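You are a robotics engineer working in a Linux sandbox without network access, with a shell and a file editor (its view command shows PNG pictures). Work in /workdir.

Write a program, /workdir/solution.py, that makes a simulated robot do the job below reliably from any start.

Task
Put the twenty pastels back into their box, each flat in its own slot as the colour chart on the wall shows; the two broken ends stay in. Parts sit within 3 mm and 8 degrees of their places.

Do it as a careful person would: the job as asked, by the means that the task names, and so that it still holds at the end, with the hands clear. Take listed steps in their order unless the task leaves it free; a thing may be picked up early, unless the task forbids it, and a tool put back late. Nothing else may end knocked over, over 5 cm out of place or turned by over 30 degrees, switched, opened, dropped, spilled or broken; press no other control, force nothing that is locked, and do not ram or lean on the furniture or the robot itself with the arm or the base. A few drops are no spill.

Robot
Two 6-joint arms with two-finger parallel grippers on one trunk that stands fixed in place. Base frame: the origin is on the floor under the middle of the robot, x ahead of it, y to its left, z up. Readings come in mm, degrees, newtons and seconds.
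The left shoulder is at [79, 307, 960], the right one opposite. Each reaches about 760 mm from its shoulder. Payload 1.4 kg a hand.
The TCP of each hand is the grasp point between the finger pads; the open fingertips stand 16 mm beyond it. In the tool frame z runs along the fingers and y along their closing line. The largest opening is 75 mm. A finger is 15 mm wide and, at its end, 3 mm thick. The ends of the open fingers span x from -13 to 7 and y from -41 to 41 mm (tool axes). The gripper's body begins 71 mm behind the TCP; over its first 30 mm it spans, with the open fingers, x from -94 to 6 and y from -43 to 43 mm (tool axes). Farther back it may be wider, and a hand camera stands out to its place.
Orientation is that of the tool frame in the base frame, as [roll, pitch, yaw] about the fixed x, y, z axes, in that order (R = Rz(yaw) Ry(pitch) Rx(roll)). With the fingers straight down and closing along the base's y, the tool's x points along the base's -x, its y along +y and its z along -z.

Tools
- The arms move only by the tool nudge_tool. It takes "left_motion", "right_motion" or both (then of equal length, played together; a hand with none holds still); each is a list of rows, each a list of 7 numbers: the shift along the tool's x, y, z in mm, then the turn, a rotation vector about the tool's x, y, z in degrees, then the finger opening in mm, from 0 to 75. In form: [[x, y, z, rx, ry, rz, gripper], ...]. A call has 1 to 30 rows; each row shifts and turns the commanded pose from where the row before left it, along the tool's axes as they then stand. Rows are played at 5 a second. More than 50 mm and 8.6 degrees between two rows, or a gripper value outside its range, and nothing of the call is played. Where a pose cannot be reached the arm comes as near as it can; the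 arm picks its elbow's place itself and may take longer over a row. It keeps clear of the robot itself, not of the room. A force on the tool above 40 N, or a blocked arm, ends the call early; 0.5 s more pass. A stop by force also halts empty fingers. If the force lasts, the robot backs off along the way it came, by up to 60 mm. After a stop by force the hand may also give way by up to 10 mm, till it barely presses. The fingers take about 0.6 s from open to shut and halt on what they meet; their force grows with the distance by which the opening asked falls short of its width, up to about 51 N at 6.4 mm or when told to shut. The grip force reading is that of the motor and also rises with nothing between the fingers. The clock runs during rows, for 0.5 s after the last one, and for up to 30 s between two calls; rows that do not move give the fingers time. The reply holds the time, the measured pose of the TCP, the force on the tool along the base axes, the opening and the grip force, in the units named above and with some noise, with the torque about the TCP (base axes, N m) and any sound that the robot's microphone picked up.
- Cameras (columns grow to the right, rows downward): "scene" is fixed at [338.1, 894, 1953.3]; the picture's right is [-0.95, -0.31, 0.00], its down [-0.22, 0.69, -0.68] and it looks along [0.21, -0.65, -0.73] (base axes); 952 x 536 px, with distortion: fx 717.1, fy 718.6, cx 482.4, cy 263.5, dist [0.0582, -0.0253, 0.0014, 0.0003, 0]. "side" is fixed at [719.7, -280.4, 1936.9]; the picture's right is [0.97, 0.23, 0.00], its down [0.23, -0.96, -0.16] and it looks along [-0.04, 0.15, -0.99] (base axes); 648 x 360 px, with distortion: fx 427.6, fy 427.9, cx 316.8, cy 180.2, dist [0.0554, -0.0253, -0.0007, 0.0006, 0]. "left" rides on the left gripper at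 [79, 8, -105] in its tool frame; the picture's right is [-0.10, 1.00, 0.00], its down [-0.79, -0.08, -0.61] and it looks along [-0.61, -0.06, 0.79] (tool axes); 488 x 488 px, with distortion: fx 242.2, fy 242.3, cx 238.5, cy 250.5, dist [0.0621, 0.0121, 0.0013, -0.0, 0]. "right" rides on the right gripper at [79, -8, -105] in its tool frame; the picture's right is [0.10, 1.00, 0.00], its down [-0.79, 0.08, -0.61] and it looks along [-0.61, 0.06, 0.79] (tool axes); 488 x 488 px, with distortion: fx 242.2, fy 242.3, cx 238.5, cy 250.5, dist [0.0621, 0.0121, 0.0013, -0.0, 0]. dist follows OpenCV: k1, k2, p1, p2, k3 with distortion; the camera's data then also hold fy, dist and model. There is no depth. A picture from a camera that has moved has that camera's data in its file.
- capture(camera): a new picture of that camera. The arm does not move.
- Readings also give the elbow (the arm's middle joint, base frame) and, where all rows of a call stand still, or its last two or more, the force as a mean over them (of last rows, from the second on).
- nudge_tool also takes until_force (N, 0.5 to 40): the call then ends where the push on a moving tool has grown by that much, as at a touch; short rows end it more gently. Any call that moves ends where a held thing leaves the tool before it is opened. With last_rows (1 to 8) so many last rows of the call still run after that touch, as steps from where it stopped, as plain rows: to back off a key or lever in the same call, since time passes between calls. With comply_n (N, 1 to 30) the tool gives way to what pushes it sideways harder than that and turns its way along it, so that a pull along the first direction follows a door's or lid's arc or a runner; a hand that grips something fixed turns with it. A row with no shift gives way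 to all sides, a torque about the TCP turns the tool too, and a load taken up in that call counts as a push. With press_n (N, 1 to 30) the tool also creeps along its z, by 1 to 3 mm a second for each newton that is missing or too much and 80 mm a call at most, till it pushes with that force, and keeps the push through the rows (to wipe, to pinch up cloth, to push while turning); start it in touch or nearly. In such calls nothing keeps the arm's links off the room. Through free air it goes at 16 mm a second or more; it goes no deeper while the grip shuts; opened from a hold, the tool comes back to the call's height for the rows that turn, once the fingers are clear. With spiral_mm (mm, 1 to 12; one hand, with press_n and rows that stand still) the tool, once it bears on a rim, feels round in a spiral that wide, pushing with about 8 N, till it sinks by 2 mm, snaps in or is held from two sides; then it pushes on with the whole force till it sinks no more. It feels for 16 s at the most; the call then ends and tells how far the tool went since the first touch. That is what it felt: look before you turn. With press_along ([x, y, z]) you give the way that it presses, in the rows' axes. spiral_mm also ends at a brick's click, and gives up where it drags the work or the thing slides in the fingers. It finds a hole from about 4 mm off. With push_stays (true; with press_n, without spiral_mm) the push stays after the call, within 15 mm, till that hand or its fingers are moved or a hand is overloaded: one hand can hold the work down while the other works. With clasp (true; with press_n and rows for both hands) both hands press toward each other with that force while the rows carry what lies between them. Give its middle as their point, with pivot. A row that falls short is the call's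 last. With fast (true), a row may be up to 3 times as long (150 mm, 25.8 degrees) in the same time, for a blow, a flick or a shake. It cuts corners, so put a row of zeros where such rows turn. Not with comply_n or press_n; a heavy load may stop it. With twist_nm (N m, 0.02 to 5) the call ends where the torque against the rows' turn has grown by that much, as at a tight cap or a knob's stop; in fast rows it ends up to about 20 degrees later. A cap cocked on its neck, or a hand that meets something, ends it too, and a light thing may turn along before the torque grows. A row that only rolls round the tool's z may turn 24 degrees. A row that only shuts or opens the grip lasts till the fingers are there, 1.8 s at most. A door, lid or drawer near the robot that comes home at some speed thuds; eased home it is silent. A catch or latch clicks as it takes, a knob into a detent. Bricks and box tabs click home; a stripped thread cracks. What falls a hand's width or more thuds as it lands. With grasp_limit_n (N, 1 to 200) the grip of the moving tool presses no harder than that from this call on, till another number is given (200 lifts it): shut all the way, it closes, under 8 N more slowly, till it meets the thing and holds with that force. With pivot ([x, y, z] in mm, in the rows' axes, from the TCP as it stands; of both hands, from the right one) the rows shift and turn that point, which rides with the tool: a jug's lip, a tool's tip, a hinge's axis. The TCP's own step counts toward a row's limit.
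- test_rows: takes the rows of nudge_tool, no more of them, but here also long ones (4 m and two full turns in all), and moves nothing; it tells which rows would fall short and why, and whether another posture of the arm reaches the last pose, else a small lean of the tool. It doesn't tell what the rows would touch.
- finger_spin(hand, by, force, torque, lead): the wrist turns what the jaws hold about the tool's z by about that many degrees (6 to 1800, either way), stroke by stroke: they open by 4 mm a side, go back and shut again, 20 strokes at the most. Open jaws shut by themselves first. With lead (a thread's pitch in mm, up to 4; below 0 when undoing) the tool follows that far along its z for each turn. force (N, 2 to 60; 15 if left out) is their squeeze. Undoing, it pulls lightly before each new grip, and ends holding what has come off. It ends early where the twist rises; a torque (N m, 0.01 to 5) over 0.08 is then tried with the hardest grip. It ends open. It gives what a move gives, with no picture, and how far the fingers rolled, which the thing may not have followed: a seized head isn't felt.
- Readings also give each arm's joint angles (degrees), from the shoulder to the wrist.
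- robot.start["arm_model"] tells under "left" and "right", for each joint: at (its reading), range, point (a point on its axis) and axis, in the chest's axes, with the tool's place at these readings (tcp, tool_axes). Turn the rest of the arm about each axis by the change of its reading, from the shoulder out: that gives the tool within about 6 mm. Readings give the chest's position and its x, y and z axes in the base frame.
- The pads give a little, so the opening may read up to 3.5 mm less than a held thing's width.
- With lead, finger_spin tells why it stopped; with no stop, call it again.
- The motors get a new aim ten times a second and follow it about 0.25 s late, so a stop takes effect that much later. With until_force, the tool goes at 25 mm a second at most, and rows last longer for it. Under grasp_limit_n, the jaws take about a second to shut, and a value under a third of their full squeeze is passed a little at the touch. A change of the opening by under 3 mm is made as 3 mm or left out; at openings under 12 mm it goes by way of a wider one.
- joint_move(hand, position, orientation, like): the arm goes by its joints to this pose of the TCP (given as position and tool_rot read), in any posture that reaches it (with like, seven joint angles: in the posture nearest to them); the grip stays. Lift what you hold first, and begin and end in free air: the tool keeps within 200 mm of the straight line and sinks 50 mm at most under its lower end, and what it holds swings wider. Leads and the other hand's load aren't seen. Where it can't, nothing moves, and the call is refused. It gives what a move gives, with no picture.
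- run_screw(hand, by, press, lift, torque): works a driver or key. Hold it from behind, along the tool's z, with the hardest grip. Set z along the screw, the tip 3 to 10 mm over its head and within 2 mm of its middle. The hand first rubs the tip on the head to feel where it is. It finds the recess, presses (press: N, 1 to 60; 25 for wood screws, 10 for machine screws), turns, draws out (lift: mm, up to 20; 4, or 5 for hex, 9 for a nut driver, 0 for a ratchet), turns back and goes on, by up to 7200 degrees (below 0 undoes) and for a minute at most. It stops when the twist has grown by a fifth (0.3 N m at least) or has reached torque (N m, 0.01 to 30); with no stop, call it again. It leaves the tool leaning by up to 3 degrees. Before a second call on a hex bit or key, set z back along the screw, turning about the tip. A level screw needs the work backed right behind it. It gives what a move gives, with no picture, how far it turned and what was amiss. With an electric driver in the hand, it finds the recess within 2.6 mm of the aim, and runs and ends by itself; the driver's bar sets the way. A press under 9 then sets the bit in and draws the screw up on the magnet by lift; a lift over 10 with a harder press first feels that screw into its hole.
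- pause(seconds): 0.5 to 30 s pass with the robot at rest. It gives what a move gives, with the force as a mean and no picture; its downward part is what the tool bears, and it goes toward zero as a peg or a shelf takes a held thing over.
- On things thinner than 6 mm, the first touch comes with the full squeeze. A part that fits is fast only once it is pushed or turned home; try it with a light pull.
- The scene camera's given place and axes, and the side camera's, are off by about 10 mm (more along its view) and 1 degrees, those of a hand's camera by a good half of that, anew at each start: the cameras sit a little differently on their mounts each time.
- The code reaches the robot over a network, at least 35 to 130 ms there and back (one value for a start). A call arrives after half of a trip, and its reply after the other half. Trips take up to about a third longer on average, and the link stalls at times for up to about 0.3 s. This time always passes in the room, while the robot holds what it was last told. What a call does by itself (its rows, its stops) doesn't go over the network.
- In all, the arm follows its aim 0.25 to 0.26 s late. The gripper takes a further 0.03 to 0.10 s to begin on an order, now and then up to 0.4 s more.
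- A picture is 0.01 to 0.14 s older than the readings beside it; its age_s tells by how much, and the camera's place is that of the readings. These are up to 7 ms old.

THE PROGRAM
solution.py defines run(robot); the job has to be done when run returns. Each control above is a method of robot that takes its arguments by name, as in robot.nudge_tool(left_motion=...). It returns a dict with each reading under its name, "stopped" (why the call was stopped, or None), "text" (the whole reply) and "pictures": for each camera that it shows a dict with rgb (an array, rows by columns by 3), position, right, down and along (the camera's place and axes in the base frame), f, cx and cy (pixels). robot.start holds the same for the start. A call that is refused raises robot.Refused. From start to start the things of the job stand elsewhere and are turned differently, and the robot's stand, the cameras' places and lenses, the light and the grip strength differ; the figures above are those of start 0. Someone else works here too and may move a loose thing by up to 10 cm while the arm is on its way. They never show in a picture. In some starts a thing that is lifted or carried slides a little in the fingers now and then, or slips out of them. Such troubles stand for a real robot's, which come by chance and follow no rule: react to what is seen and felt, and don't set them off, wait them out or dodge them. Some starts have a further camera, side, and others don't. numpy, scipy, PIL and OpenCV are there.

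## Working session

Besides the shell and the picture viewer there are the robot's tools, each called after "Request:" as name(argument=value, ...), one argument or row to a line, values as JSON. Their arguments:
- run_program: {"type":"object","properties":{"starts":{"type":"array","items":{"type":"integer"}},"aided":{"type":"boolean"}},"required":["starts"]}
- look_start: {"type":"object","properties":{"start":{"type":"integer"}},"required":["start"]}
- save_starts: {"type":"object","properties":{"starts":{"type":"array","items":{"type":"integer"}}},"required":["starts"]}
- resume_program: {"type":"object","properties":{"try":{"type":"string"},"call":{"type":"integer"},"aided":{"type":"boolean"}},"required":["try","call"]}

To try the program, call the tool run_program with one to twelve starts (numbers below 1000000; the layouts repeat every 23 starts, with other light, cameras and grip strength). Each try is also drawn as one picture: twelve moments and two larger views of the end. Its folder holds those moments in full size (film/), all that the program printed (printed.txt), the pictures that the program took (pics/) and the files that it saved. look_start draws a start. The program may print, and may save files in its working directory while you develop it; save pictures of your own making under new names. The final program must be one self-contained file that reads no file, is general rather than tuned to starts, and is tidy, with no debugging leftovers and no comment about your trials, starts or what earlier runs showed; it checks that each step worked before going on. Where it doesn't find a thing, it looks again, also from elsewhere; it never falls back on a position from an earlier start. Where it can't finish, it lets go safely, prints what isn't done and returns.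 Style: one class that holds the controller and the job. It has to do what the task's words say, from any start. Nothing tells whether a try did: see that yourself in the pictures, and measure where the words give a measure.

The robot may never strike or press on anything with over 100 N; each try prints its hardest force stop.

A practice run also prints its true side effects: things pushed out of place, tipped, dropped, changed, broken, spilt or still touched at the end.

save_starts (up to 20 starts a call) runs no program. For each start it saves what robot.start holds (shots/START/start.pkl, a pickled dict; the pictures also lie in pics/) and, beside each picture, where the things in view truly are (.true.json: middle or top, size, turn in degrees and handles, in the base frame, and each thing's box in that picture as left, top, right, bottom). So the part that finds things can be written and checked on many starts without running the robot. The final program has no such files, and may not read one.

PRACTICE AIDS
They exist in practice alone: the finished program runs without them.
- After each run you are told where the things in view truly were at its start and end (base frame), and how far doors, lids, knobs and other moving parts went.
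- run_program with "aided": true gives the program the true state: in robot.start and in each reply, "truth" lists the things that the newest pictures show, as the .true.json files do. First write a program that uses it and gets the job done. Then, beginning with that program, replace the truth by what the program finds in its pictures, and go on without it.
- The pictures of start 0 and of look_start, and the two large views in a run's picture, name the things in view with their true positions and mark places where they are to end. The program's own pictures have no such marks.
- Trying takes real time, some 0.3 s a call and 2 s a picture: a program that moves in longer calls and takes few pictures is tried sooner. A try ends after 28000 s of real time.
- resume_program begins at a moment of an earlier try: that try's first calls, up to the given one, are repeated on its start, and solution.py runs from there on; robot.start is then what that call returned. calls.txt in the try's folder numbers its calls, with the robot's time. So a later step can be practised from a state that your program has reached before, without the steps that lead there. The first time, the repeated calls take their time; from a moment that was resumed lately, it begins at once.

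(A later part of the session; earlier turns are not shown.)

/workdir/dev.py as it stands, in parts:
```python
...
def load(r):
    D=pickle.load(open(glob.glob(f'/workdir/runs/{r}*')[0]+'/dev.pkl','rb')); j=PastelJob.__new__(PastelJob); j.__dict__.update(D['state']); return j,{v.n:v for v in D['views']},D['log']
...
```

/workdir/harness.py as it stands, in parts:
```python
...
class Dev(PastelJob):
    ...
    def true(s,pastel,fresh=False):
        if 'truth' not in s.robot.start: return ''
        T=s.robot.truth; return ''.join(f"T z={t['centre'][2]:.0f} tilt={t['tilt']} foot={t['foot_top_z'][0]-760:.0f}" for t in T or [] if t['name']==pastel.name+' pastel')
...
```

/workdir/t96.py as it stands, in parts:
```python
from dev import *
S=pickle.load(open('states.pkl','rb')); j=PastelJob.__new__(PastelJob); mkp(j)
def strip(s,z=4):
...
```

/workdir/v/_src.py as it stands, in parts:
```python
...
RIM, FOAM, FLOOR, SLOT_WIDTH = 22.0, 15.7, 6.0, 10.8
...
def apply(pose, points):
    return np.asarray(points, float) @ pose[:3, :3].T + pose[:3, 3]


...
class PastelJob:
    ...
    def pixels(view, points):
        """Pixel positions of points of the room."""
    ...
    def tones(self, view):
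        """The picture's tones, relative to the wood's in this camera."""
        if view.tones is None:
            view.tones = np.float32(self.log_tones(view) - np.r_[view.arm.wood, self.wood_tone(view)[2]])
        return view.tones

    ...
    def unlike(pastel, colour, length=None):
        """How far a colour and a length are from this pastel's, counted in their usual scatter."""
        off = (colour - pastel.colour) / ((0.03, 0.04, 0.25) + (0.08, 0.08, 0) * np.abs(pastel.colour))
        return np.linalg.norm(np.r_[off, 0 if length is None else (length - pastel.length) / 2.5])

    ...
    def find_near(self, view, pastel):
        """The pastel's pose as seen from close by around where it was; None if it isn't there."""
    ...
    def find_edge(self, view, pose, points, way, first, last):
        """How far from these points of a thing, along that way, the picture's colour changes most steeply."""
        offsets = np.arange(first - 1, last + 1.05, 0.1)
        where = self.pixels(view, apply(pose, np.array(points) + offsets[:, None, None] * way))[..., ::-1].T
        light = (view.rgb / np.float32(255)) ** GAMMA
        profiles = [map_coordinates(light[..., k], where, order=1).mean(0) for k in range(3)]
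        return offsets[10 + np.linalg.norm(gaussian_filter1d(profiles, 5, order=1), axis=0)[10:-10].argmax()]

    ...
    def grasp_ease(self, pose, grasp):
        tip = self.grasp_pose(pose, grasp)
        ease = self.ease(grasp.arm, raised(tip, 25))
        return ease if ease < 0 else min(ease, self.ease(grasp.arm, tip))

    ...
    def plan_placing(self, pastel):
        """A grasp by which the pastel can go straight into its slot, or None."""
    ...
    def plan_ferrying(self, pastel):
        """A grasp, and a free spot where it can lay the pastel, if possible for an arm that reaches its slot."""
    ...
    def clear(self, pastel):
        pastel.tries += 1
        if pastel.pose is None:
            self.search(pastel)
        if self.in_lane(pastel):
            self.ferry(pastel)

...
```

```bash
cd /workdir && cat > t100.py <<'E'
from dev import *
cases={'026_start127':[(193,'sienna'),(625,'navy blue'),(628,'sky blue'),(833,'dark green'),(1010,'navy blue'),(1056,'sky blue'),(1259,'navy blue')]}
for run,cs in cases.items():
    D=pickle.load(open(f'runs/{run}/dev.pkl','rb')); V={v.n:v for v in D['views']}; M=D['marks']
    for n,name in cs:
        j=PastelJob.__new__(PastelJob); j.__dict__.update(pickle.loads(M[max(k for k in M if k<n)])); p=next(p for p in j.pastels if p.name==name); v=V[max(k for k in V if k<=n)]
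        g=j.plan_placing(p) if n>200 else None
        g=g or j.plan_ferrying(p)[0]; s=j.find_near(v,p)
        print(n,name,g.arm.hand,g.turn,g.lean,g.roll,'ease %.1f'%j.grasp_ease(p.pose,g),s is not None and '%.1f'%j.grasp_ease(s,g),'q',v.q,'slack',v.slack,s is not None and s[:2,3])
    print(j.arms[1].limits.T); 
    for a in j.arms: print(a.errors)
E
python3 t100.py; grep -n "navy" runs/026_start127/printed.txt | cut -c1-150 | head; sed -n 1,200p p2_calib.py
```

```text
193 sienna right 180 26 0 ease 9.6 5.7 q [-17.04  66.17  36.25  57.92 105.52  50.11] slack [ -0.47  -0.90  -0.62   0.90  -0.99  -0.93] [605.10 -470.81]
625 navy blue right 180 0 0 ease 4.3 -2.6 q [  2.33  68.06  35.18  72.39  89.43 -27.24] slack [ -0.91   0.99  -1.00   1.00   0.65   0.91] [560.56 -288.76]
628 sky blue right 180 0 10 ease 1.0 -7.1 q [ 24.63  73.21  28.13  65.38  89.10  93.31] slack [ -0.91   1.00  -1.00   1.00   0.65  -0.97] [573.53 -14.71]
833 dark green right 180 0 0 ease 1.1 -7.1 q [ 47.67  72.08  29.73  74.88  88.09  99.42] slack [ -0.88   1.00  -0.60   0.77  -0.97  -0.96] [391.99 134.71]
1010 navy blue right 180 0 0 ease 4.4 -2.5 q [  2.04  67.71  37.06  71.30  89.34 -27.25] slack [ -0.48   0.86   0.98   1.00  -0.97   0.95] [560.43 -288.24]
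1056 sky blue left 180 38 0 ease 11.6 False q [ 25.98  62.89  51.79  33.69  66.01 -26.73] slack [ -0.47  -1.00  -0.88   0.98   0.98   0.91] False
1259 navy blue right 180 0 0 ease 4.5 -4.2 q [  2.27  66.85  36.50  71.65  89.38 -27.63] slack [ -0.49  -0.48  -0.94   0.98  -0.97   0.70] [561.43 -287.87]
[[-148.00 -88.00   2.00 -88.00   2.00 -118.00]
 [173.00 118.00 175.00  88.00 178.00 118.00]]
[ -6.04  -5.58   1.86   0.05  -0.55  -0.47   0.74   0.10  -0.19   1.96  -5.23   0.41  -0.13   0.86   0.17   0.07  -0.01   0.04   0.09   0.07  -0.11   0.33  -0.09   0.39   0.11  -0.37]
[ 11.74   1.63  -3.89  -0.11  -0.77   0.86   0.36  -0.08   3.49   1.34  -2.24   0.61   0.05   0.78   0.13   0.10   0.02   0.07   0.08   0.09   0.28   0.21   0.05  -0.49   0.44  -0.45]
261:[625 954s] MISHAP the navy blue pastel is not where it was
439:[1010 1562s] MISHAP the navy blue pastel is not where it was
571:[1259 1933s] MISHAP the navy blue pastel is not where it was
579:[1281 1964s] INSERT navy blue right 8 8
604:[1313 2007s] STATE navy blue askew 10.40 13.00 [-0.87 -1.04 -1.10] 2.34 T z=777 tilt=11 foot=6
606:[1318 2016s] PAT navy blue 14.86 0 T z=771 tilt=0 foot=6
608:[1322 2022s] STATE navy blue askew 13.00 13.00 [-0.85 -1.00 -1.17] 2.63 T z=771 tilt=0 foot=6
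609:[1322 2022s] MISHAP the navy blue pastel does not lie flat in its slot
610:[1322 2022s] FERRY navy blue right 0 0 0 [422.80 -135.86 780.90] [464.00 -324.00]
616:[1335 2039s] MISHAP the fingers have missed the navy blue pastel
    # ------------------------------------------------------------------ camera geometry

    @staticmethod
    def pixels(view, points):
        """Pixel positions of points of the room."""
        local = (np.asarray(points, float) - view.pose[:3, 3]) @ view.pose[:3, :3]
        n = np.clip(local[..., :2] / np.maximum(local[..., 2:], 1.0), -3, 3)
        k1, k2, p1, p2, _ = view.arm.dist
        x, y = n[..., 0], n[..., 1]
        r2 = x * x + y * y
        gain = 1 + k1 * np.minimum(r2, 2.5) + k2 * np.minimum(r2, 2.5) ** 2
        bent = np.stack([x * gain + 2 * p1 * x * y + p2 * (r2 + 2 * x * x),
                         y * gain + 2 * p2 * x * y + p1 * (r2 + 2 * y * y)], -1)
        return bent * view.arm.focal + view.arm.centre

    @staticmethod
    def rays(arm, pixels):
        """Directions, in the camera's axes, of the rays through these pixels."""
        bent = (np.asarray(pixels, float).reshape(-1, 1, 2) - arm.centre) / arm.focal
        n = cv2.undistortPoints(bent, np.eye(3), arm.dist)[:, 0]
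        return np.c_[n, np.ones(len(n))]

    @staticmethod
    def hits(pose, rays, height):
        """Where rays from a camera at this pose meet the level plane of that height."""
        way = rays @ pose[:3, :3].T
        return pose[:3, 3] + way * ((height - pose[2, 3]) / np.minimum(way[:, 2], -1e-3))[:, None]

    def plan_view(self, view, image, plane, size, step):
        """The image laid on a plane: rows along its x, columns along its y, and which of its pixels are in sight."""
        a, b = [np.arange(-half, half + step / 2, step) for half in size]
        grid = apply(plane, np.stack(np.broadcast_arrays(a[:, None], b[None, :], 0.0), -1))
        where = self.pixels(view, grid).astype(np.float32)
        return (cv2.remap(image, where, None, cv2.INTER_CUBIC), cv2.remap(view.clear, where, None, cv2.INTER_NEAREST) > 0,
                grid)

    # ------------------------------------------------------------------ calibration

    def wood_features(self, view):
        """Marks in the table's grain: their rays, rough places and descriptors."""
        step, half = 0.8, 280
        plane = flat(*view.pose[:2, 3], 0)
        image, clear, _ = self.plan_view(view, view.rgb, plane, (half, half), step)
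        image = image.astype(np.float32)
        wood = (clear & (image[..., 0] > 1.4 * image[..., 2]) & (image[..., 0] > 55)).astype(np.float32)
        level = np.log(image[..., :2].sum(2) + 10) * wood
        fine, broad = [cv2.GaussianBlur(level, (0, 0), s) / (cv2.GaussianBlur(wood, (0, 0), s) + 1e-3) for s in (0.9, 8)]
        grain = np.clip(128 + 900 * (fine - broad) * wood, 0, 255).astype(np.uint8)
        marks, descriptors = cv2.SIFT_create(1500, contrastThreshold=0.02, edgeThreshold=15).detectAndCompute(
            grain, cv2.erode(wood.astype(np.uint8), np.ones((11, 11))))
        if len(marks) < 20:
            return None
        places = apply(plane, [((m.pt[1] - 0.25) * step - half, (m.pt[0] - 0.25) * step - half, 0) for m in marks])
        return Record(rays=apply(inverse(view.pose), places), places=places[:, :2], descriptors=descriptors)

    @staticmethod
    def match_features(a, b, gate):
        near = ((a.places[:, None] - b.places[None]) ** 2).sum(2) < gate ** 2
        found = cv2.BFMatcher().knnMatch(a.descriptors, b.descriptors, 2, near.astype(np.uint8))
        pairs = np.array([(m[0].queryIdx, m[0].trainIdx) for m in found
                          if len(m) == 2 and m[0].distance < 0.8 * m[1].distance])
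        if len(pairs) < 12:
            return None
        mapping, good = cv2.findHomography(a.places[pairs[:, 0]], b.places[pairs[:, 1]], cv2.RANSAC, 1.5)
        if mapping is None or good.sum() < 10:
            return None
        pairs = pairs[good[:, 0] > 0]
        return pairs[np.linspace(0, len(pairs) - 1, min(len(pairs), 60)).astype(int)]

    def align_views(self, views):
        """Move the cameras till all views agree on where the marks of the grain lie; gives each view's mark count."""
        marks = [self.wood_features(view) for view in views]
        owner, rays = [], []
        for i, a in enumerate(marks):
            for j, b in enumerate(marks[:i]):
                pairs = self.match_features(a, b, 90) if a and b else None
                if pairs is not None:
                    owner += [(i, j)] * len(pairs)
                    rays += list(np.stack([a.rays[pairs[:, 0]], b.rays[pairs[:, 1]]], 1))
        if not owner:
            return np.zeros(len(views))
        owner, rays = np.array(owner), np.array(rays)

        def mismatch(shifts, extra):
            poses = np.array([view.pose @ twist(shift) for view, shift in zip(views, shifts)])[owner]
            poses = poses @ np.array([twist(extra[:6]), twist(extra[6:])])
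            way = np.einsum('nkij,nkj->nki', poses[..., :3, :3], rays)
            way *= (TABLE - poses[..., 2:3, 3]) / way[..., 2:]
            spots = poses[..., :2, 3] + way[..., :2]
            return (spots[:, 0] - spots[:, 1]) * 240 / np.linalg.norm(way, axis=2).mean(1)[:, None]

        shifts = np.zeros((len(views), 6))
        stiffness = np.tile([0.05, 0.05, 0.05, 0.2, 0.2, 0.2], len(views)) ** 2
        columns = (owner[:, :, None] * 6 + np.arange(6)).reshape(-1, 12)
        for width in (30, 15, 6, 3, 1.5, 1, 0.7, 0.7, 0.7, 0.7):
            misfit = mismatch(shifts, np.zeros(12))
            slope = np.stack([(mismatch(shifts, step) - misfit) / 1e-3 for step in 1e-3 * np.eye(12)], 2)
            weight = 1 / (1 + (misfit ** 2).sum(1) / width ** 2)
            normal, push = np.diag(stiffness), stiffness * shifts.ravel()
            np.add.at(normal, (columns[:, :, None], columns[:, None]), np.einsum('n,nai,naj->nij', weight, slope, slope))
            np.add.at(push, columns, np.einsum('n,nai,na->ni', weight, slope, misfit))
            shifts -= np.linalg.solve(normal, push).reshape(-1, 6)
        for view, shift in zip(views, shifts):
            view.pose = view.pose @ twist(shift)
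        return np.bincount(owner[weight > 0.3].ravel(), minlength=len(views))

    def calibrate(self, views):
        """Fit each arm's errors to the aligned views; gives the views that could be aligned."""
        views = [view for view, count in zip(views, self.align_views(views)) if count >= 60]
        middle = np.array([450, 0, TABLE])

        def scaled(pose, percent):
            return frame(pose[:3, :3], middle + (pose[:3, 3] - middle) * (1 + percent / 100))

        def misfit(x):
            errors = dict(zip(HANDS, x[1:].reshape(2, -1)))
            gaps = [self.gap(self.camera_pose(view.arm, view.q, view.slack, errors[view.arm.hand]),
                             scaled(view.pose, x[0])) / VIEW_SPREAD for view in views]
            return np.ravel(gaps), np.r_[x[0] / 5, ((x[1:].reshape(2, -1) - ERROR_MEAN) / ERROR_SPREAD).ravel()]

        x = fit(misfit, np.r_[0, ERROR_MEAN, ERROR_MEAN], [100, 20, 5, 3, 3], 5)
        for arm, errors in zip(self.arms, x[1:].reshape(2, -1)):
            arm.errors = errors
        self.dbg = x[0], misfit(x)[0].reshape(-1, 6) * VIEW_SPREAD
        for view in views:
            view.pose = scaled(view.pose, x[0])
        return views

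    def find_fingers(self, arm, views):
        """From pictures with the fingers wide open: where the camera sits, going by their tips."""
        level = np.mean([(view.rgb[..., 0] / 255.0) ** GAMMA for view in views], 0).astype(np.float32)
        level = cv2.GaussianBlur(level, (0, 0), 0.7)
        seen = level > 0.3 * np.median(level[:180])
        seen[:170], seen[340:] = True, False
        _, parts = cv2.connectedComponents((~seen).astype(np.uint8))
        hidden = parts == parts[-1, 0]
        tips = []
        for first, last in ((120, 240), (240, 360)):
            rows, columns = np.nonzero(hidden[:300, first:last])
            row, column = rows.min(), int(round(columns[rows <= rows.min() + 1].mean())) + first
            patch = cv2.resize(level[row - 6:row + 7, column - 8:column + 9], None, fx=10, fy=10,
                               interpolation=cv2.INTER_CUBIC)
            rows, columns = np.nonzero(patch < (np.median(patch[:40]) + patch.min()) / 2)
            tips.append((column - 8.45 + columns[rows < rows.min() + 15].mean() / 10, row - 6.45 + rows.min() / 10))
        a, b = self.rays(arm, tips)
        axes = inverse(arm.mount)[:3, :3]
        normal = np.cross(a, b) / np.linalg.norm(np.cross(a, b))
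        across = axes[:, 1] - normal * (normal @ axes[:, 1])
        depths = np.linalg.lstsq(np.c_[-a, b], TIP_SPAN * across, rcond=None)[0]
        axes = turn(np.cross(axes[:, 1], across)) @ axes
        arm.eye = frame(position=TIP_CORNER) @ inverse(frame(axes, (depths[0] * a + depths[1] * b) / 2))

    def clear_mask(self, arm, opening):
        """The pixels that the gripper doesn't hide at this opening."""
        view = Record(arm=arm, pose=arm.eye)
        parts = [(piece + (0, opening / 2, 0)) * (1, side, 1) for piece in FINGER for side in (-1, 1)]
        parts.append([(x, y, -78) for x in (7, -90) for y in (-55, 55)])
        hidden = np.zeros(arm.size, np.uint8)
        for part in parts:
            cv2.fillConvexPoly(hidden, cv2.convexHull(np.int32(np.round(self.pixels(view, part)))), 1)
        hidden[int(0.72 * len(hidden)):] = 1
        return cv2.erode(1 - hidden, np.ones((5, 5)), borderValue=0)
```

```bash
cd /workdir && cat t95.py t96.py; cat > t101.py <<'E'
from dev import *
import collections
S=pickle.load(open('states.pkl','rb')); j=PastelJob.__new__(PastelJob); j,_,_=load('026_start124')
def patch(v,box,p,xs,parts):
    o=np.sign(p.slot[1])*p.size
    pts=[(p.slot[0]+x,p.slot[1]+t*o,FOAM) for x in xs for t in parts]
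    c,r=np.clip(np.round(j.pixels(v,apply(box,pts))),0,487).astype(int).T
    return np.median(j.tones(v)[r,c],0),v.clear[r,c].mean()
C=collections.defaultdict(list)
for s in S:
    p=j.pastels[s.k]; v=s.view
    cls='?' if s.z is None else 'seat' if s.z<=772 else 'ramp' if s.z<778 and s.tilt<25 else 'other'
    I,O=np.linspace(-.35,-.15,7),np.linspace(.2,.35,7)
    f=[patch(v,s.box,p,x,y) for x,y in (([-2,0,2],I),([-2,0,2],O),([8,9,10,11],I),([8,9,10,11],O))]
    C[s.k,p.name,cls].append(np.concatenate([a for a,_ in f])); v.tones=None
for k in sorted(C):
    a=np.array(C[k]); m=np.median(a,0); print(f'{k[1][:9]:9} {k[2]:5} {len(a):2}',m[3:6],'Bin',m[6:9],'sd',a[:,6:9].std(0),'Bout',m[9:])
E
python3 t101.py
```

```text
from dev import *
import re
S=[]
for run in sorted(glob.glob('runs/026_*')):
    j,V,L=load(run[5:]); names={p.name:p for p in j.pastels}
    for l in open(run+'/printed.txt'):
        m=re.match(r'\[(\d+) \d+s\] STATE (.*?) (flat|raised|askew|empty) ',l)
        if not m: continue
        v=V[int(m[1])]; p=names[m[2]]; T=re.search(r'T z=(-?\d+) tilt=(\S+)',l)
        for q,h in zip(j.pastels,v.homes): q.home=h
        box=j.fit_box([v],v.box); v.tones=None; v.truth=None
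        if box is not None: S.append(Record(run=run[-3:],n=int(m[1]),k=p.index,name=p.name,view=v,box=box,z=T and int(T[1])-760,tilt=T and float(T[2]),old=m[3]))
    del V,L
pickle.dump(S,open('states.pkl','wb')); print(len(S))
from dev import *
S=pickle.load(open('states.pkl','rb')); j=PastelJob.__new__(PastelJob); mkp(j)
def strip(s,z=4):
    p=j.pastels[s.k]; out=np.sign(p.slot[1]); X,Y=np.meshgrid(np.arange(22,-16,-1/z),np.arange(-36,36,1/z)*out,indexing='ij')
    w=j.pixels(s.view,apply(s.box,np.stack([X+p.slot[0],Y+p.slot[1],X*0+FOAM],-1))).astype(np.float32)
    im=bright(cv2.remap(s.view.rgb,w[...,0],w[...,1],cv2.INTER_LINEAR),.45).copy()
    cv2.putText(im,f'{s.run}:{s.n} {s.name} {s.z}/{s.tilt}',(2,11),0,.38,(255,255,0),1)
    for x in(-5,5): im[int((22-x)*z),:8]=255
    return im
if __name__=='__main__':
    out=[]
    for name in sys.argv[1].split(','):
        A=[s for s in S if s.name==name]; seen=set(); B=[]
        for s in A:
            if (s.run,s.z) not in seen: seen.add((s.run,s.z)); B.append(s)
        B.sort(key=lambda s:s.z or 0); B=[B[int(i)] for i in np.linspace(0,len(B)-1,5)]
        out+=[strip(s) for s in B]
    show(out,cols=5)
yellow    seat  10 [ -0.38   0.39  -0.15] Bin [ -0.56  -0.23  -0.93] sd [  0.10   0.32   0.76] Bout [ -0.54  -0.27  -1.22]
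light gre seat  10 [ -1.49  -0.17  -0.13] Bin [ -1.06  -0.23  -0.56] sd [  0.37   0.08   0.30] Bout [ -0.73  -0.26  -0.70]
teal      seat   8 [ -3.27  -0.61  -0.66] Bin [ -1.81  -0.54  -0.59] sd [  0.84   0.06   0.12] Bout [ -1.17  -0.50  -0.78]
dark gree seat  30 [ -1.66  -0.61  -0.82] Bin [ -1.32  -0.59  -0.78] sd [  0.17   0.02   0.15] Bout [ -1.25  -0.59  -1.03]
sky blue  seat  10 [ -2.68  -1.05  -0.51] Bin [ -1.53  -0.85  -0.71] sd [  0.64   0.19   0.25] Bout [ -1.12  -0.69  -0.87]
royal blu seat  10 [ -1.62  -1.45  -0.62] Bin [ -1.17  -1.15  -0.74] sd [  0.29   0.29   0.14] Bout [ -1.07  -0.89  -0.85]
navy blue seat  18 [ -0.85  -1.04  -1.06] Bin [ -0.73  -0.82  -1.00] sd [  0.06   0.10   0.18] Bout [ -0.83  -0.87  -1.17]
umber     seat   8 [ -0.37  -0.54  -0.71] Bin [ -0.49  -0.61  -0.89] sd [  0.12   0.07   0.23] Bout [ -0.64  -0.68  -1.14]
dark grey seat  12 [ -0.53  -0.71  -0.82] Bin [ -0.55  -0.65  -0.86] sd [  0.03   0.04   0.17] Bout [ -0.58  -0.61  -0.98]
black     seat  35 [ -0.53  -0.70  -0.78] Bin [ -0.60  -0.63  -0.88] sd [  0.01   0.00   0.11] Bout [ -0.63  -0.63  -0.89]
white     ?     17 [ -0.51  -0.61   0.76] Bin [ -0.51  -0.61   0.82] sd [  0.04   0.03   0.33] Bout [ -0.61  -0.63  -0.43]
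ochre     ?      9 [ -0.29  -0.15   0.42] Bin [ -0.45  -0.37   0.10] sd [  0.12   0.14   0.25] Bout [ -0.53  -0.47  -0.27]
peach     ?      8 [ -0.30  -0.42   0.65] Bin [ -0.41  -0.42   0.27] sd [  0.08   0.02   0.45] Bout [ -0.46  -0.45  -0.37]
light ora ?     10 [ -0.05   0.64   0.14] Bin [ -0.13   0.33   0.20] sd [  0.15   0.42   0.21] Bout [ -0.33  -0.32  -0.40]
dark oran seat   8 [  0.26   0.14   0.11] Bin [ -0.09  -0.13  -0.14] sd [  0.22   0.18   0.27] Bout [ -0.25  -0.32  -0.51]
red       seat   8 [  0.74  -0.54  -0.11] Bin [  0.20  -0.52  -0.25] sd [  0.47   0.01   0.26] Bout [ -0.10  -0.48  -0.55]
magenta   seat  10 [  0.49  -1.32   0.20] Bin [  0.19  -1.01  -0.14] sd [  0.27   0.29   0.34] Bout [ -0.14  -0.72  -0.55]
violet    seat   8 [ -0.21  -1.45  -0.09] Bin [ -0.27  -1.17  -0.29] sd [  0.06   0.26   0.28] Bout [ -0.32  -0.96  -0.63]
sienna    seat   8 [  0.12  -0.30  -0.23] Bin [ -0.16  -0.52  -0.38] sd [  0.27   0.21   0.25] Bout [ -0.43  -0.72  -0.69]
dark brow seat  10 [ -0.09  -0.51  -0.45] Bin [ -0.24  -0.51  -0.60] sd [  0.13   0.01   0.19] Bout [ -0.38  -0.54  -0.68]
```

```bash
cd /workdir && sed -i 's/s.z<=772/s.z<=12/; s/s.z<778/s.z<18/' t101.py && python3 t101.py | grep -v "?" | cut -c1-125
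```

```text
yellow    ramp   4 [ -0.39   0.36   0.02] Bin [ -0.39   0.36   0.15] sd [  0.02   0.04   0.19] Bout [ -0.49   0.10  -1.06]
yellow    seat   6 [ -0.37   0.39  -0.15] Bin [ -0.58  -0.30  -1.48] sd [  0.02   0.05   0.30] Bout [ -0.55  -0.28  -1.34]
light gre ramp   5 [ -1.48  -0.17  -0.13] Bin [ -1.45  -0.18  -0.11] sd [  0.03   0.02   0.17] Bout [ -0.86  -0.24  -0.70]
light gre seat   5 [ -1.50  -0.16  -0.14] Bin [ -0.72  -0.32  -0.63] sd [  0.02   0.03   0.16] Bout [ -0.72  -0.30  -0.64]
teal      ramp   4 [ -3.27  -0.61  -0.66] Bin [ -2.66  -0.60  -0.53] sd [  0.13   0.01   0.07] Bout [ -1.27  -0.51  -0.81]
teal      seat   4 [ -3.09  -0.61  -0.61] Bin [ -1.03  -0.48  -0.73] sd [  0.02   0.00   0.04] Bout [ -1.14  -0.50  -0.77]
dark gree other  3 [ -1.78  -0.61  -1.18] Bin [ -1.66  -0.60  -0.76] sd [  0.03   0.00   0.17] Bout [ -1.59  -0.59  -1.10]
dark gree ramp   6 [ -1.68  -0.61  -0.88] Bin [ -1.67  -0.61  -0.77] sd [  0.03   0.01   0.13] Bout [ -1.30  -0.59  -1.09]
dark gree seat  21 [ -1.64  -0.61  -0.80] Bin [ -1.31  -0.58  -0.78] sd [  0.04   0.02   0.15] Bout [ -1.23  -0.60  -0.98]
sky blue  ramp   5 [ -2.65  -1.05  -0.50] Bin [ -2.22  -1.04  -0.38] sd [  0.08   0.01   0.13] Bout [ -1.24  -0.73  -0.88]
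sky blue  seat   5 [ -2.73  -1.05  -0.52] Bin [ -0.95  -0.66  -0.81] sd [  0.02   0.01   0.13] Bout [ -1.10  -0.69  -0.81]
royal blu ramp   5 [ -1.61  -1.45  -0.62] Bin [ -1.43  -1.43  -0.59] sd [  0.10   0.01   0.08] Bout [ -1.11  -0.91  -0.86]
royal blu seat   5 [ -1.63  -1.45  -0.62] Bin [ -0.93  -0.85  -0.80] sd [  0.01   0.01   0.10] Bout [ -1.04  -0.86  -0.83]
navy blue ramp   5 [ -0.88  -1.05  -0.78] Bin [ -0.87  -1.05  -0.82] sd [  0.03   0.02   0.13] Bout [ -0.84  -0.88  -0.93]
navy blue seat  13 [ -0.83  -1.04  -1.06] Bin [ -0.73  -0.82  -1.20] sd [  0.02   0.01   0.17] Bout [ -0.83  -0.86  -1.17]
umber     ramp   4 [ -0.37  -0.54  -0.71] Bin [ -0.37  -0.54  -0.63] sd [  0.01   0.01   0.15] Bout [ -0.63  -0.68  -1.18]
umber     seat   4 [ -0.37  -0.53  -0.71] Bin [ -0.61  -0.68  -0.96] sd [  0.01   0.02   0.15] Bout [ -0.65  -0.67  -1.12]
dark grey other  1 [ -0.54  -0.72  -1.33] Bin [ -0.54  -0.71  -0.75] sd [  0.00   0.00   0.00] Bout [ -0.53  -0.70  -0.69]
dark grey ramp   5 [ -0.53  -0.70  -0.81] Bin [ -0.51  -0.68  -0.85] sd [  0.01   0.01   0.15] Bout [ -0.59  -0.62  -1.01]
dark grey seat   6 [ -0.53  -0.70  -0.78] Bin [ -0.57  -0.61  -0.91] sd [  0.00   0.01   0.17] Bout [ -0.58  -0.61  -0.95]
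black     seat  35 [ -0.53  -0.70  -0.78] Bin [ -0.60  -0.63  -0.88] sd [  0.01   0.00   0.11] Bout [ -0.63  -0.63  -0.89]
dark oran ramp   4 [  0.26   0.14   0.09] Bin [  0.23   0.09   0.15] sd [  0.09   0.05   0.05] Bout [ -0.22  -0.30  -0.52]
dark oran seat   4 [  0.26   0.14   0.11] Bin [ -0.24  -0.28  -0.36] sd [  0.01   0.01   0.05] Bout [ -0.28  -0.33  -0.49]
red       other  1 [  0.87  -0.54  -0.88] Bin [  0.76  -0.54  -0.08] sd [  0.00   0.00   0.00] Bout [  0.71  -0.54  -0.08]
red       ramp   3 [  0.75  -0.53  -0.12] Bin [  0.67  -0.53   0.04] sd [  0.04   0.01   0.05] Bout [  0.03  -0.48  -0.59]
red       seat   4 [  0.73  -0.54  -0.08] Bin [ -0.25  -0.51  -0.51] sd [  0.02   0.01   0.06] Bout [ -0.12  -0.48  -0.55]
magenta   ramp   5 [  0.48  -1.31   0.19] Bin [  0.46  -1.30   0.18] sd [  0.02   0.02   0.05] Bout [ -0.10  -0.75  -0.55]
magenta   seat   5 [  0.50  -1.33   0.24] Bin [ -0.07  -0.72  -0.51] sd [  0.01   0.01   0.08] Bout [ -0.15  -0.70  -0.52]
violet    ramp   4 [ -0.21  -1.45  -0.10] Bin [ -0.22  -1.42   0.05] sd [  0.01   0.01   0.07] Bout [ -0.30  -1.01  -0.64]
violet    seat   4 [ -0.21  -1.44  -0.08] Bin [ -0.34  -0.91  -0.48] sd [  0.01   0.00   0.08] Bout [ -0.34  -0.94  -0.62]
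sienna    ramp   4 [  0.12  -0.30  -0.24] Bin [  0.11  -0.32  -0.12] sd [  0.01   0.01   0.07] Bout [ -0.39  -0.72  -0.71]
sienna    seat   4 [  0.12  -0.30  -0.22] Bin [ -0.45  -0.73  -0.59] sd [  0.02   0.01   0.08] Bout [ -0.44  -0.72  -0.66]
dark brow other  4 [ -0.08  -0.52  -0.50] Bin [ -0.24  -0.50  -0.71] sd [  0.09   0.00   0.17] Bout [ -0.28  -0.52  -0.68]
dark brow ramp   3 [ -0.09  -0.51  -0.47] Bin [ -0.10  -0.51  -0.29] sd [  0.01   0.00   0.02] Bout [ -0.38  -0.54  -0.70]
dark brow seat   3 [ -0.09  -0.51  -0.43] Bin [ -0.38  -0.53  -0.63] sd [  0.01   0.00   0.03] Bout [ -0.41  -0.55  -0.68]
```

```bash
cd /workdir && cat > t101.py <<'E'
from dev import *
import collections
S=pickle.load(open('states.pkl','rb')); j,_,_=load('026_start124')
def patch(v,box,p,xs,parts):
    o=np.sign(p.slot[1])*p.size*(.7 if p.worn else 1)
    pts=[(p.slot[0]+x,p.slot[1]+t*o,FOAM) for x in xs for t in parts]
    c,r=np.clip(np.round(j.pixels(v,apply(box,pts))),0,487).astype(int).T
    return np.median(j.tones(v)[r,c],0)
def chroma(t): e=np.exp([t[0],0,-t[1]]+np.array([.55,0,-.65])); return 100*e/e.sum()
C=collections.defaultdict(list)
for s in S:
    p=j.pastels[s.k]; v=s.view
    cls='?'+s.old if s.z is None else 'seat' if s.z<=12 else 'ramp' if s.z<18 and s.tilt<25 else f'other{s.z}/{s.tilt}'
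    I,O=np.linspace(-.35,-.15,9),np.linspace(.2,.35,9)
    A=chroma(patch(v,s.box,p,[-2,-1,0,1,2],np.r_[I,O])); f=[np.linalg.norm(chroma(patch(v,s.box,p,x,y))-A) for x,y in (([7.5,8.5,9.5,10.5],I),([9,10,11,12],O))]
    C[s.k,p.name,cls].append(f+[np.linalg.norm(A-100/3)]); v.tones=None
for k in sorted(C):
    a=np.array(C[k]); print(f'{k[1][:9]:9} {k[2]:10} {len(a):2} in {a[:,0].min():.1f}-{a[:,0].max():.1f} out {a[:,1].min():.1f}-{a[:,1].max():.1f} sat {np.median(a[:,2]):.0f}',end='\n' if k[2][0]=='s' or k[2]=='?raised' else '   |  ')
E
python3 t101.py
```

```text
yellow    ramp        4 in 0.2-0.4 out 5.4-17.1 sat 24   |  yellow    seat        6 in 13.1-14.9 out 17.4-20.1 sat 25
light gre ramp        5 in 0.4-1.2 out 16.8-20.6 sat 22   |  light gre seat        5 in 16.3-18.1 out 19.2-20.6 sat 22
teal      ramp        4 in 0.5-2.1 out 19.9-24.1 sat 36   |  teal      seat        4 in 24.7-27.4 out 23.9-25.9 sat 37
dark gree other17/37.0  1 in 2.1-2.1 out 4.4-4.4 sat 25   |  dark gree other20/0.0  1 in 3.3-3.3 out 4.4-4.4 sat 26   |  dark gree other20/24.0  1 in 0.6-0.6 out 1.5-1.5 sat 23   |  dark gree ramp        6 in 0.3-4.1 out 5.6-8.1 sat 25   |  dark gree seat       21 in 5.8-7.3 out 4.9-8.7 sat 23
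sky blue  ramp        5 in 1.5-2.8 out 21.6-25.1 sat 37   |  sky blue  seat        5 in 27.3-28.7 out 24.7-25.7 sat 38
royal blu ramp        5 in 0.5-3.4 out 20.6-23.7 sat 39   |  royal blu seat        5 in 24.3-25.9 out 22.2-24.1 sat 38
navy blue ramp        5 in 1.5-3.4 out 5.7-7.9 sat 19   |  navy blue seat       13 in 9.3-10.0 out 4.3-5.9 sat 17
umber     ramp        4 in 0.1-0.5 out 10.1-11.6 sat 7   |  umber     seat        4 in 8.6-8.9 out 10.3-11.9 sat 7
dark grey other20/0.0  1 in 0.8-0.8 out 1.3-1.3 sat 2   |  dark grey ramp        5 in 0.3-1.5 out 2.3-2.6 sat 2   |  dark grey seat        6 in 2.0-2.5 out 2.2-2.5 sat 1
black     seat       35 in 1.6-2.3 out 2.0-2.6 sat 2
white     ?askew      7 in 0.2-3.0 out 1.2-3.8 sat 1   |  white     ?flat       1 in 1.6-1.6 out 1.5-1.5 sat 1   |  white     ?raised     9 in 0.3-2.5 out 0.2-4.7 sat 2
ochre     ?flat       2 in 15.1-15.4 out 15.8-15.9 sat 17   |  ochre     ?raised     7 in 0.5-8.5 out 1.0-16.2 sat 18
peach     ?flat       4 in 3.0-5.8 out 2.8-5.5 sat 11   |  peach     ?raised     4 in 0.4-1.2 out 2.7-5.7 sat 12
light ora ?askew      1 in 1.6-1.6 out 23.5-23.5 sat 35   |  light ora ?flat       3 in 25.2-26.3 out 24.6-25.6 sat 33   |  light ora ?raised     6 in 1.1-4.7 out 18.3-25.7 sat 32
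dark oran ramp        4 in 1.2-2.2 out 14.9-21.6 sat 36   |  dark oran seat        4 in 12.5-20.3 out 15.0-22.2 sat 35
red       other20/0.0  1 in 2.9-2.9 out 6.4-6.4 sat 43   |  red       ramp        3 in 0.8-2.5 out 22.2-26.6 sat 41   |  red       seat        4 in 24.9-30.7 out 22.4-26.5 sat 40
magenta   ramp        5 in 0.1-0.9 out 12.2-13.6 sat 22   |  magenta   seat        5 in 11.4-12.4 out 13.1-14.0 sat 22
violet    ramp        4 in 0.5-1.2 out 13.7-14.6 sat 19   |  violet    seat        4 in 12.7-14.5 out 14.5-15.4 sat 19
sienna    ramp        4 in 0.2-1.4 out 23.7-25.5 sat 26   |  sienna    seat        4 in 21.8-23.6 out 24.6-25.5 sat 25
dark brow other17/36.0  1 in 4.8-4.8 out 7.7-7.7 sat 16   |  dark brow other17/46.0  1 in 4.6-4.6 out 7.7-7.7 sat 16   |  dark brow other17/54.0  1 in 1.8-1.8 out 5.5-5.5 sat 16   |  dark brow other20/25.0  1 in 0.2-0.2 out 5.0-5.0 sat 16   |  dark brow ramp        3 in 0.2-0.5 out 9.1-9.8 sat 16   |  dark brow seat        3 in 8.7-9.5 out 9.5-9.9 sat 16
```

```bash
cd /workdir && python3 - <<'E'
import json,glob,collections
S=collections.defaultdict(list)
for f in glob.glob('shots/*/pics/*.true.json')+glob.glob('shots/*/*.true.json'):
    T=json.load(open(f)); T=T if isinstance(T,list) else T.get('things',T)
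    for t in T: S[t['name']].append(t)
for k,v in S.items(): print(k,len(v),v[0].get('size'),[x for x in v[0] if x not in('name','size','centre','box','tilt','foot_top_z','turn')][:6])
print(S['black pastel'][:2])
E
grep -h "black" runs/026_start12[4-8]/printed.txt | grep -v "STATE\|PAT\|MISHAP\|FERRY" | cut -c1-170 | head
```

```text
black pastel 92 [46.0, 10.0, 10.0] ['yaw']
dark grey pastel 92 [53.0, 10.0, 10.0] ['yaw']
umber pastel 92 [53.0, 10.0, 10.0] ['yaw']
navy blue pastel 92 [54.0, 10.0, 10.0] ['yaw']
royal blue pastel 92 [53.0, 10.0, 10.0] ['yaw']
sky blue pastel 92 [54.0, 10.0, 10.0] ['yaw']
dark green pastel 92 [55.0, 10.0, 10.0] ['yaw']
teal pastel 92 [52.0, 10.0, 10.0] ['yaw']
light green pastel 92 [53.0, 10.0, 10.0] ['yaw']
yellow pastel 92 [54.0, 10.0, 10.0] ['yaw']
dark brown pastel 92 [51.0, 10.0, 10.0] ['yaw']
sienna pastel 92 [51.0, 10.0, 10.0] ['yaw']
violet pastel 92 [51.0, 10.0, 10.0] ['yaw']
magenta pastel 92 [51.0, 10.0, 10.0] ['yaw']
red pastel 92 [53.0, 10.0, 10.0] ['yaw']
dark orange pastel 92 [52.0, 10.0, 10.0] ['yaw']
[{'name': 'black pastel', 'centre': [500.0, 234.0, 765.0], 'size': [46.0, 10.0, 10.0], 'yaw': 37.0, 'tilt': 0, 'foot_top_z': [760.0, 770.0], 'box': [273, 128, 281, 137]}, {'name': 'black pastel', 'centre': [500.0, 234.0, 765.0], 'size': [46.0, 10.0, 10.0], 'yaw': 37.0, 'tilt': 0, 'foot_top_z': [760.0, 770.0], 'box': [420, 209, 437, 219]}]
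[926 1413s] INSERT black left 0 8
[298 499s] INSERT black left 0 8
[1123 1752s] INSERT black left 0 8
[864 1333s] INSERT black left 8 8
[1487 2352s] INSERT black left 0 8
```

```bash
cd /workdir
grep -h FERRY runs/02[06]_*/printed.txt | sed -E 's/.*(left|right) ([0-9]+) (-?[0-9]+) (-?[0-9]+).*/\2/' | sort | uniq -c; grep -h -A8 -E "FERRY.*(left|right) (90|270) " runs/0[12]*/printed.txt | grep -E "grip|MISHAP" | cut -c1-100 | head -20; grep -h -o " b [-0-9.]*" runs/026_start12[4-8]/printed.txt | sort | uniq -c | sort -rn | head -12 | tr '\n' ' '; for s in 124 125 126 127 128; do grep -c FERRY runs/026_start$s/printed.txt; done | tr '\n' ' '
```

```text
     95 0
     71 180
     79  b 0.40      74  b -0.15      62  b -0.25      61  b -0.20      48  b 0.20      46  b -0.10      45  b 0.45      45  b 0.25      39  b 0.35      31  b 0.10      30  b -0.65      29  b 0.26 22 14 22 20 13 
```

```bash
cd /workdir && python3 - <<'E'
import pickle,collections
out=pickle.load(open('grips.pkl','rb'))
C=collections.defaultdict(list)
for o in out:
    if o[3]=='hold' and 7.6<=o[4]<=8.5: C[o[0],o[2][0],round(o[4],1)].append(f"{o[6]:.0f}>{o[7]:.0f}")
for k,v in C.items(): print(k,' '.join(v[:30]))
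E
```

```text
('017_start114', 'l', 7.6) 32>32 32>32 32>32 32>33 33>32 8>8 8>8 8>8 8>8 8>9 9>9 9>9 9>10 9>10 10>9 9>10 10>9
('022_start122', 'r', 8.2) 31>32 32>31 31>32 32>31 8>8 8>8 8>8 8>8 11>12 12>12 12>11 11>11
('023_start122', 'r', 8.2) 31>31 8>8 12>12 30>30 7>8 12>12 30>30 30>30 8>8 11>12 29>30 8>8 11>12 29>30
('026_start124', 'r', 8.4) 8>8
('026_start125', 'l', 8.3) 8>8
('026_start125', 'r', 8.3) 8>8
('026_start128', 'r', 8.3) 8>8
('027_start122', 'r', 8.0) 12>12 30>30 32>31 32>31 32>31 12>12 30>29 32>32 32>32 31>31 13>13 32>32 31>31 31>31 31>31
('027_start122', 'r', 8.4) 29>29 29>29 29>30 30>30 30>29 29>29 29>29 29>28 29>29 29>30 29>29 29>30 29>29 29>30 30>30
('028_start122', 'r', 7.6) 31>31 32>32
('028_start122', 'r', 8.0) 31>31 31>31
('030_start124', 'r', 7.8) 32>32 32>31 31>31 31>31
('032_start124', 'r', 7.8) 19>20 33>32 33>32 33>33 31>31 32>33 32>32 16>16 15>15 15>16
('032_start124', 'r', 8.3) 33>32 11>11 11>11 9>9 12>11
('032_start124', 'r', 7.6) 18>18 18>18 31>31 32>31 32>32
('033_start124', 'r', 7.6) 34>34 16>17 32>32 32>33 33>34 33>33
```

```bash
cd /workdir && cat > t102.py <<'E'
from dev import *
import collections
S=pickle.load(open('states.pkl','rb')); j,_,_=load('026_start124')
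C=collections.defaultdict(list)
for s in S:
    p=j.pastels[s.k]; v=s.view
    cls='?'+s.old if s.z is None else 'seat' if s.z<=12 else 'ramp' if s.z<18 and s.tilt<25 else f'o{s.z}/{s.tilt:.0f}'
    o=np.sign(p.slot[1])*p.size*(.7 if p.worn else 1)
    e=[j.find_edge(v,s.box,[(*p.slot+(0,t*o),FOAM) for t in np.linspace(m-.08,m+.08,9)],(1,0,0),2.5,11) for m in(-.22,0,.22)]
    C[s.k,p.name,cls].append(e)
for k in sorted(C):
    a=np.array(C[k]); d=np.abs(a-5).max(1)
    if k[2]=='seat' : print(f'{k[1][:9]:9} seat {len(a)} range',a.min(0),a.max(0))
    else: print(f'   {k[1][:9]:9} {k[2]} {len(a)} least',a[d.argmin()]) if d.min()<3.5 else 0
E
python3 t102.py
```

```text
yellow    seat 6 range [  5.60   5.70   5.40] [  6.10   6.20   6.10]
light gre seat 5 range [  5.20   5.30   5.10] [  5.90   6.00   5.80]
teal      seat 4 range [  5.10   5.00   5.00] [  5.60   5.70   5.60]
   dark gree o17/37 1 least [  8.40   8.30   8.30]
   dark gree o20/0 1 least [  4.40   4.40   4.50]
dark gree seat 21 range [  4.90   4.80   4.70] [  5.80   5.90   6.00]
sky blue  seat 5 range [  4.20   4.50   4.50] [  5.60   5.80   5.80]
royal blu seat 5 range [  5.00   5.10   5.20] [  5.30   5.60   5.60]
navy blue seat 13 range [  4.20   3.90   4.20] [  5.60   5.30   5.70]
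umber     seat 4 range [  5.00   5.00   4.80] [  5.60   5.50   5.50]
   dark grey o20/0 1 least [  3.30   2.80   2.50]
dark grey seat 6 range [  4.90   4.60   5.10] [  5.40   5.50   5.80]
black     seat 35 range [  3.80   2.50   3.10] [ 10.70   5.60   5.50]
   white     ?askew 7 least [  8.00   8.10   8.00]
   white     ?flat 1 least [  4.80   4.70   4.70]
   ochre     ?flat 2 least [  5.70   5.80   5.80]
   peach     ?flat 4 least [  5.50   5.60   5.70]
   light ora ?flat 3 least [  5.10   5.30   5.50]
dark oran seat 4 range [  5.00   5.00   5.00] [  5.60   5.50   5.60]
red       seat 4 range [  5.40   5.50   5.50] [  5.50   5.70   5.70]
magenta   seat 5 range [  4.90   5.00   5.00] [  5.20   5.20   5.30]
violet    seat 4 range [  5.50   5.60   5.50] [  5.70   5.70   5.90]
sienna    seat 4 range [  5.20   5.30   5.30] [  5.60   5.60   5.60]
   dark brow o17/36 1 least [  8.20   8.10   8.00]
   dark brow o17/46 1 least [  8.30   8.00   7.80]
dark brow seat 3 range [  5.20   5.30   5.20] [  5.90   5.90   6.00]
```

```bash
cd /workdir && cat > t103.py <<'E'
from dev import *
import collections
S=pickle.load(open('states.pkl','rb')); j,_,_=load('026_start124')
def patch(v,box,p,xs):
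    pts=[(p.slot[0]+x,p.slot[1]+t*p.size,FOAM) for x in xs for t in np.linspace(-.25,.25,11)]
    c,r=np.clip(np.round(j.pixels(v,apply(box,pts))),0,487).astype(int).T
    return np.median(j.tones(v)[r,c],0) if v.clear[r,c].mean()>.8 else None
C=collections.defaultdict(list)
for s in S:
    v=s.view; me=j.pastels[s.k]
    for p in j.pastels:
        if abs(p.slot[0]-me.slot[0])>25: continue
        cls='seat' if (p is me and s.z is not None and s.z<=12) or p is not me and v.homes[p.index] else 'empty' if p is not me else None
        A,B=patch(v,s.box,p,[-2,0,2]),patch(v,s.box,p,[8,9.5,11])
        if cls and A is not None and B is not None: C[p.index,p.name,cls].append((A[2]-B[2],j.unlike(p,A)))
    v.tones=None
for k in sorted(C):
    a=np.array(C[k]); print(f'{k[1][:9]:9} {k[2]:5} {len(a):3} dL',np.percentile(a[:,0],[0,50,90,100]),'unlike',np.percentile(a[:,1],[0,50,100]),end='\n' if k[2]=='seat' else ' | ')
E
python3 t103.py | sed 's/  */ /g'
```

```text
yellow empty 23 dL [ -0.57 -0.28 -0.20 -0.17] unlike [ 8.15 8.63 10.28] | yellow seat 15 dL [ 1.08 1.14 1.43 1.47] unlike [ 0.24 0.33 2.45]
light gre empty 21 dL [ -1.10 -0.72 -0.69 -0.57] unlike [ 5.87 6.52 9.15] | light gre seat 32 dL [ 0.41 0.46 0.49 0.56] unlike [ 0.45 0.72 2.60]
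teal empty 34 dL [ -1.11 -0.78 -0.58 -0.24] unlike [ 5.08 6.50 9.25] | teal seat 34 dL [ 0.13 0.23 0.25 0.39] unlike [ 0.29 0.70 2.48]
dark gree empty 41 dL [ -1.46 -0.95 -0.76 -0.56] unlike [ 4.62 5.20 9.72] | dark gree seat 21 dL [ 0.12 0.15 0.18 0.20] unlike [ 0.46 0.71 2.27]
sky blue empty 27 dL [ -0.89 -0.79 -0.68 -0.59] unlike [ 5.99 7.38 9.89] | sky blue seat 39 dL [ 0.37 0.42 0.54 0.75] unlike [ 0.31 0.76 1.94]
royal blu empty 20 dL [ -1.12 -0.85 -0.69 -0.65] unlike [ 5.48 5.92 8.61] | royal blu seat 39 dL [ 0.16 0.23 0.27 0.36] unlike [ 0.27 0.76 1.92]
navy blue empty 27 dL [ -1.19 -0.98 -0.78 -0.56] unlike [ 4.41 5.27 7.51] | navy blue seat 27 dL [ 0.08 0.10 0.15 0.23] unlike [ 0.73 1.09 2.38]
umber empty 25 dL [ -0.94 -0.89 -0.71 -0.65] unlike [ 7.07 7.34 7.87] | umber seat 33 dL [ 0.27 0.33 0.36 0.50] unlike [ 0.39 1.76 1.99]
dark grey empty 29 dL [ -1.22 -0.97 -0.88 -0.73] unlike [ 4.97 5.53 7.29] | dark grey seat 44 dL [ 0.14 0.16 0.19 0.27] unlike [ 0.18 0.35 1.73]
black empty 18 dL [ -1.10 -1.00 -0.76 -0.62] unlike [ 4.73 5.28 7.03] | black seat 47 dL [ 0.01 0.04 0.07 0.20] unlike [ 0.22 0.79 1.81]
white empty 20 dL [ -1.15 -0.51 -0.34 -0.23] unlike [ 7.45 8.38 10.60] | ochre empty 24 dL [ -1.42 -0.97 -0.74 -0.69] unlike [ 9.09 10.12 12.50] | ochre seat 23 dL [ 0.70 0.77 0.83 0.89] unlike [ 0.24 0.55 0.72]
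peach empty 31 dL [ -1.66 -0.79 -0.66 -0.57] unlike [ 7.47 8.89 11.32] | peach seat 26 dL [ 0.85 0.99 1.03 1.11] unlike [ 0.11 0.54 1.06]
light ora empty 42 dL [ -1.48 -0.98 -0.91 -0.73] unlike [ 10.77 12.28 18.50] | light ora seat 22 dL [ 0.43 0.48 0.54 0.68] unlike [ 0.30 0.52 0.81]
dark oran empty 48 dL [ -1.39 -0.95 -0.80 -0.69] unlike [ 9.68 12.05 19.28] | dark oran seat 24 dL [ 0.45 0.52 0.55 0.67] unlike [ 0.23 0.75 4.32]
red empty 17 dL [ -1.19 -0.95 -0.83 -0.74] unlike [ 9.76 11.33 13.35] | red seat 42 dL [ 0.42 0.49 0.56 0.58] unlike [ 0.10 0.51 2.16]
magenta empty 36 dL [ -1.62 -0.92 -0.79 -0.73] unlike [ 10.69 12.23 15.33] | magenta seat 21 dL [ 0.66 0.71 0.76 0.79] unlike [ 0.07 0.50 0.77]
violet empty 22 dL [ -1.40 -1.06 -0.91 -0.86] unlike [ 7.32 8.96 10.82] | violet seat 38 dL [ 0.47 0.54 0.59 0.62] unlike [ 0.10 0.50 0.73]
sienna empty 35 dL [ -1.62 -1.28 -0.94 -0.90] unlike [ 11.99 13.80 19.00] | sienna seat 41 dL [ 0.39 0.49 0.55 0.58] unlike [ 0.15 0.26 0.79]
dark brow empty 21 dL [ -1.40 -1.26 -0.94 -0.86] unlike [ 10.76 14.42 17.36] | dark brow seat 37 dL [ 0.19 0.30 0.32 0.42] unlike [ 0.38 0.57 0.94]
```

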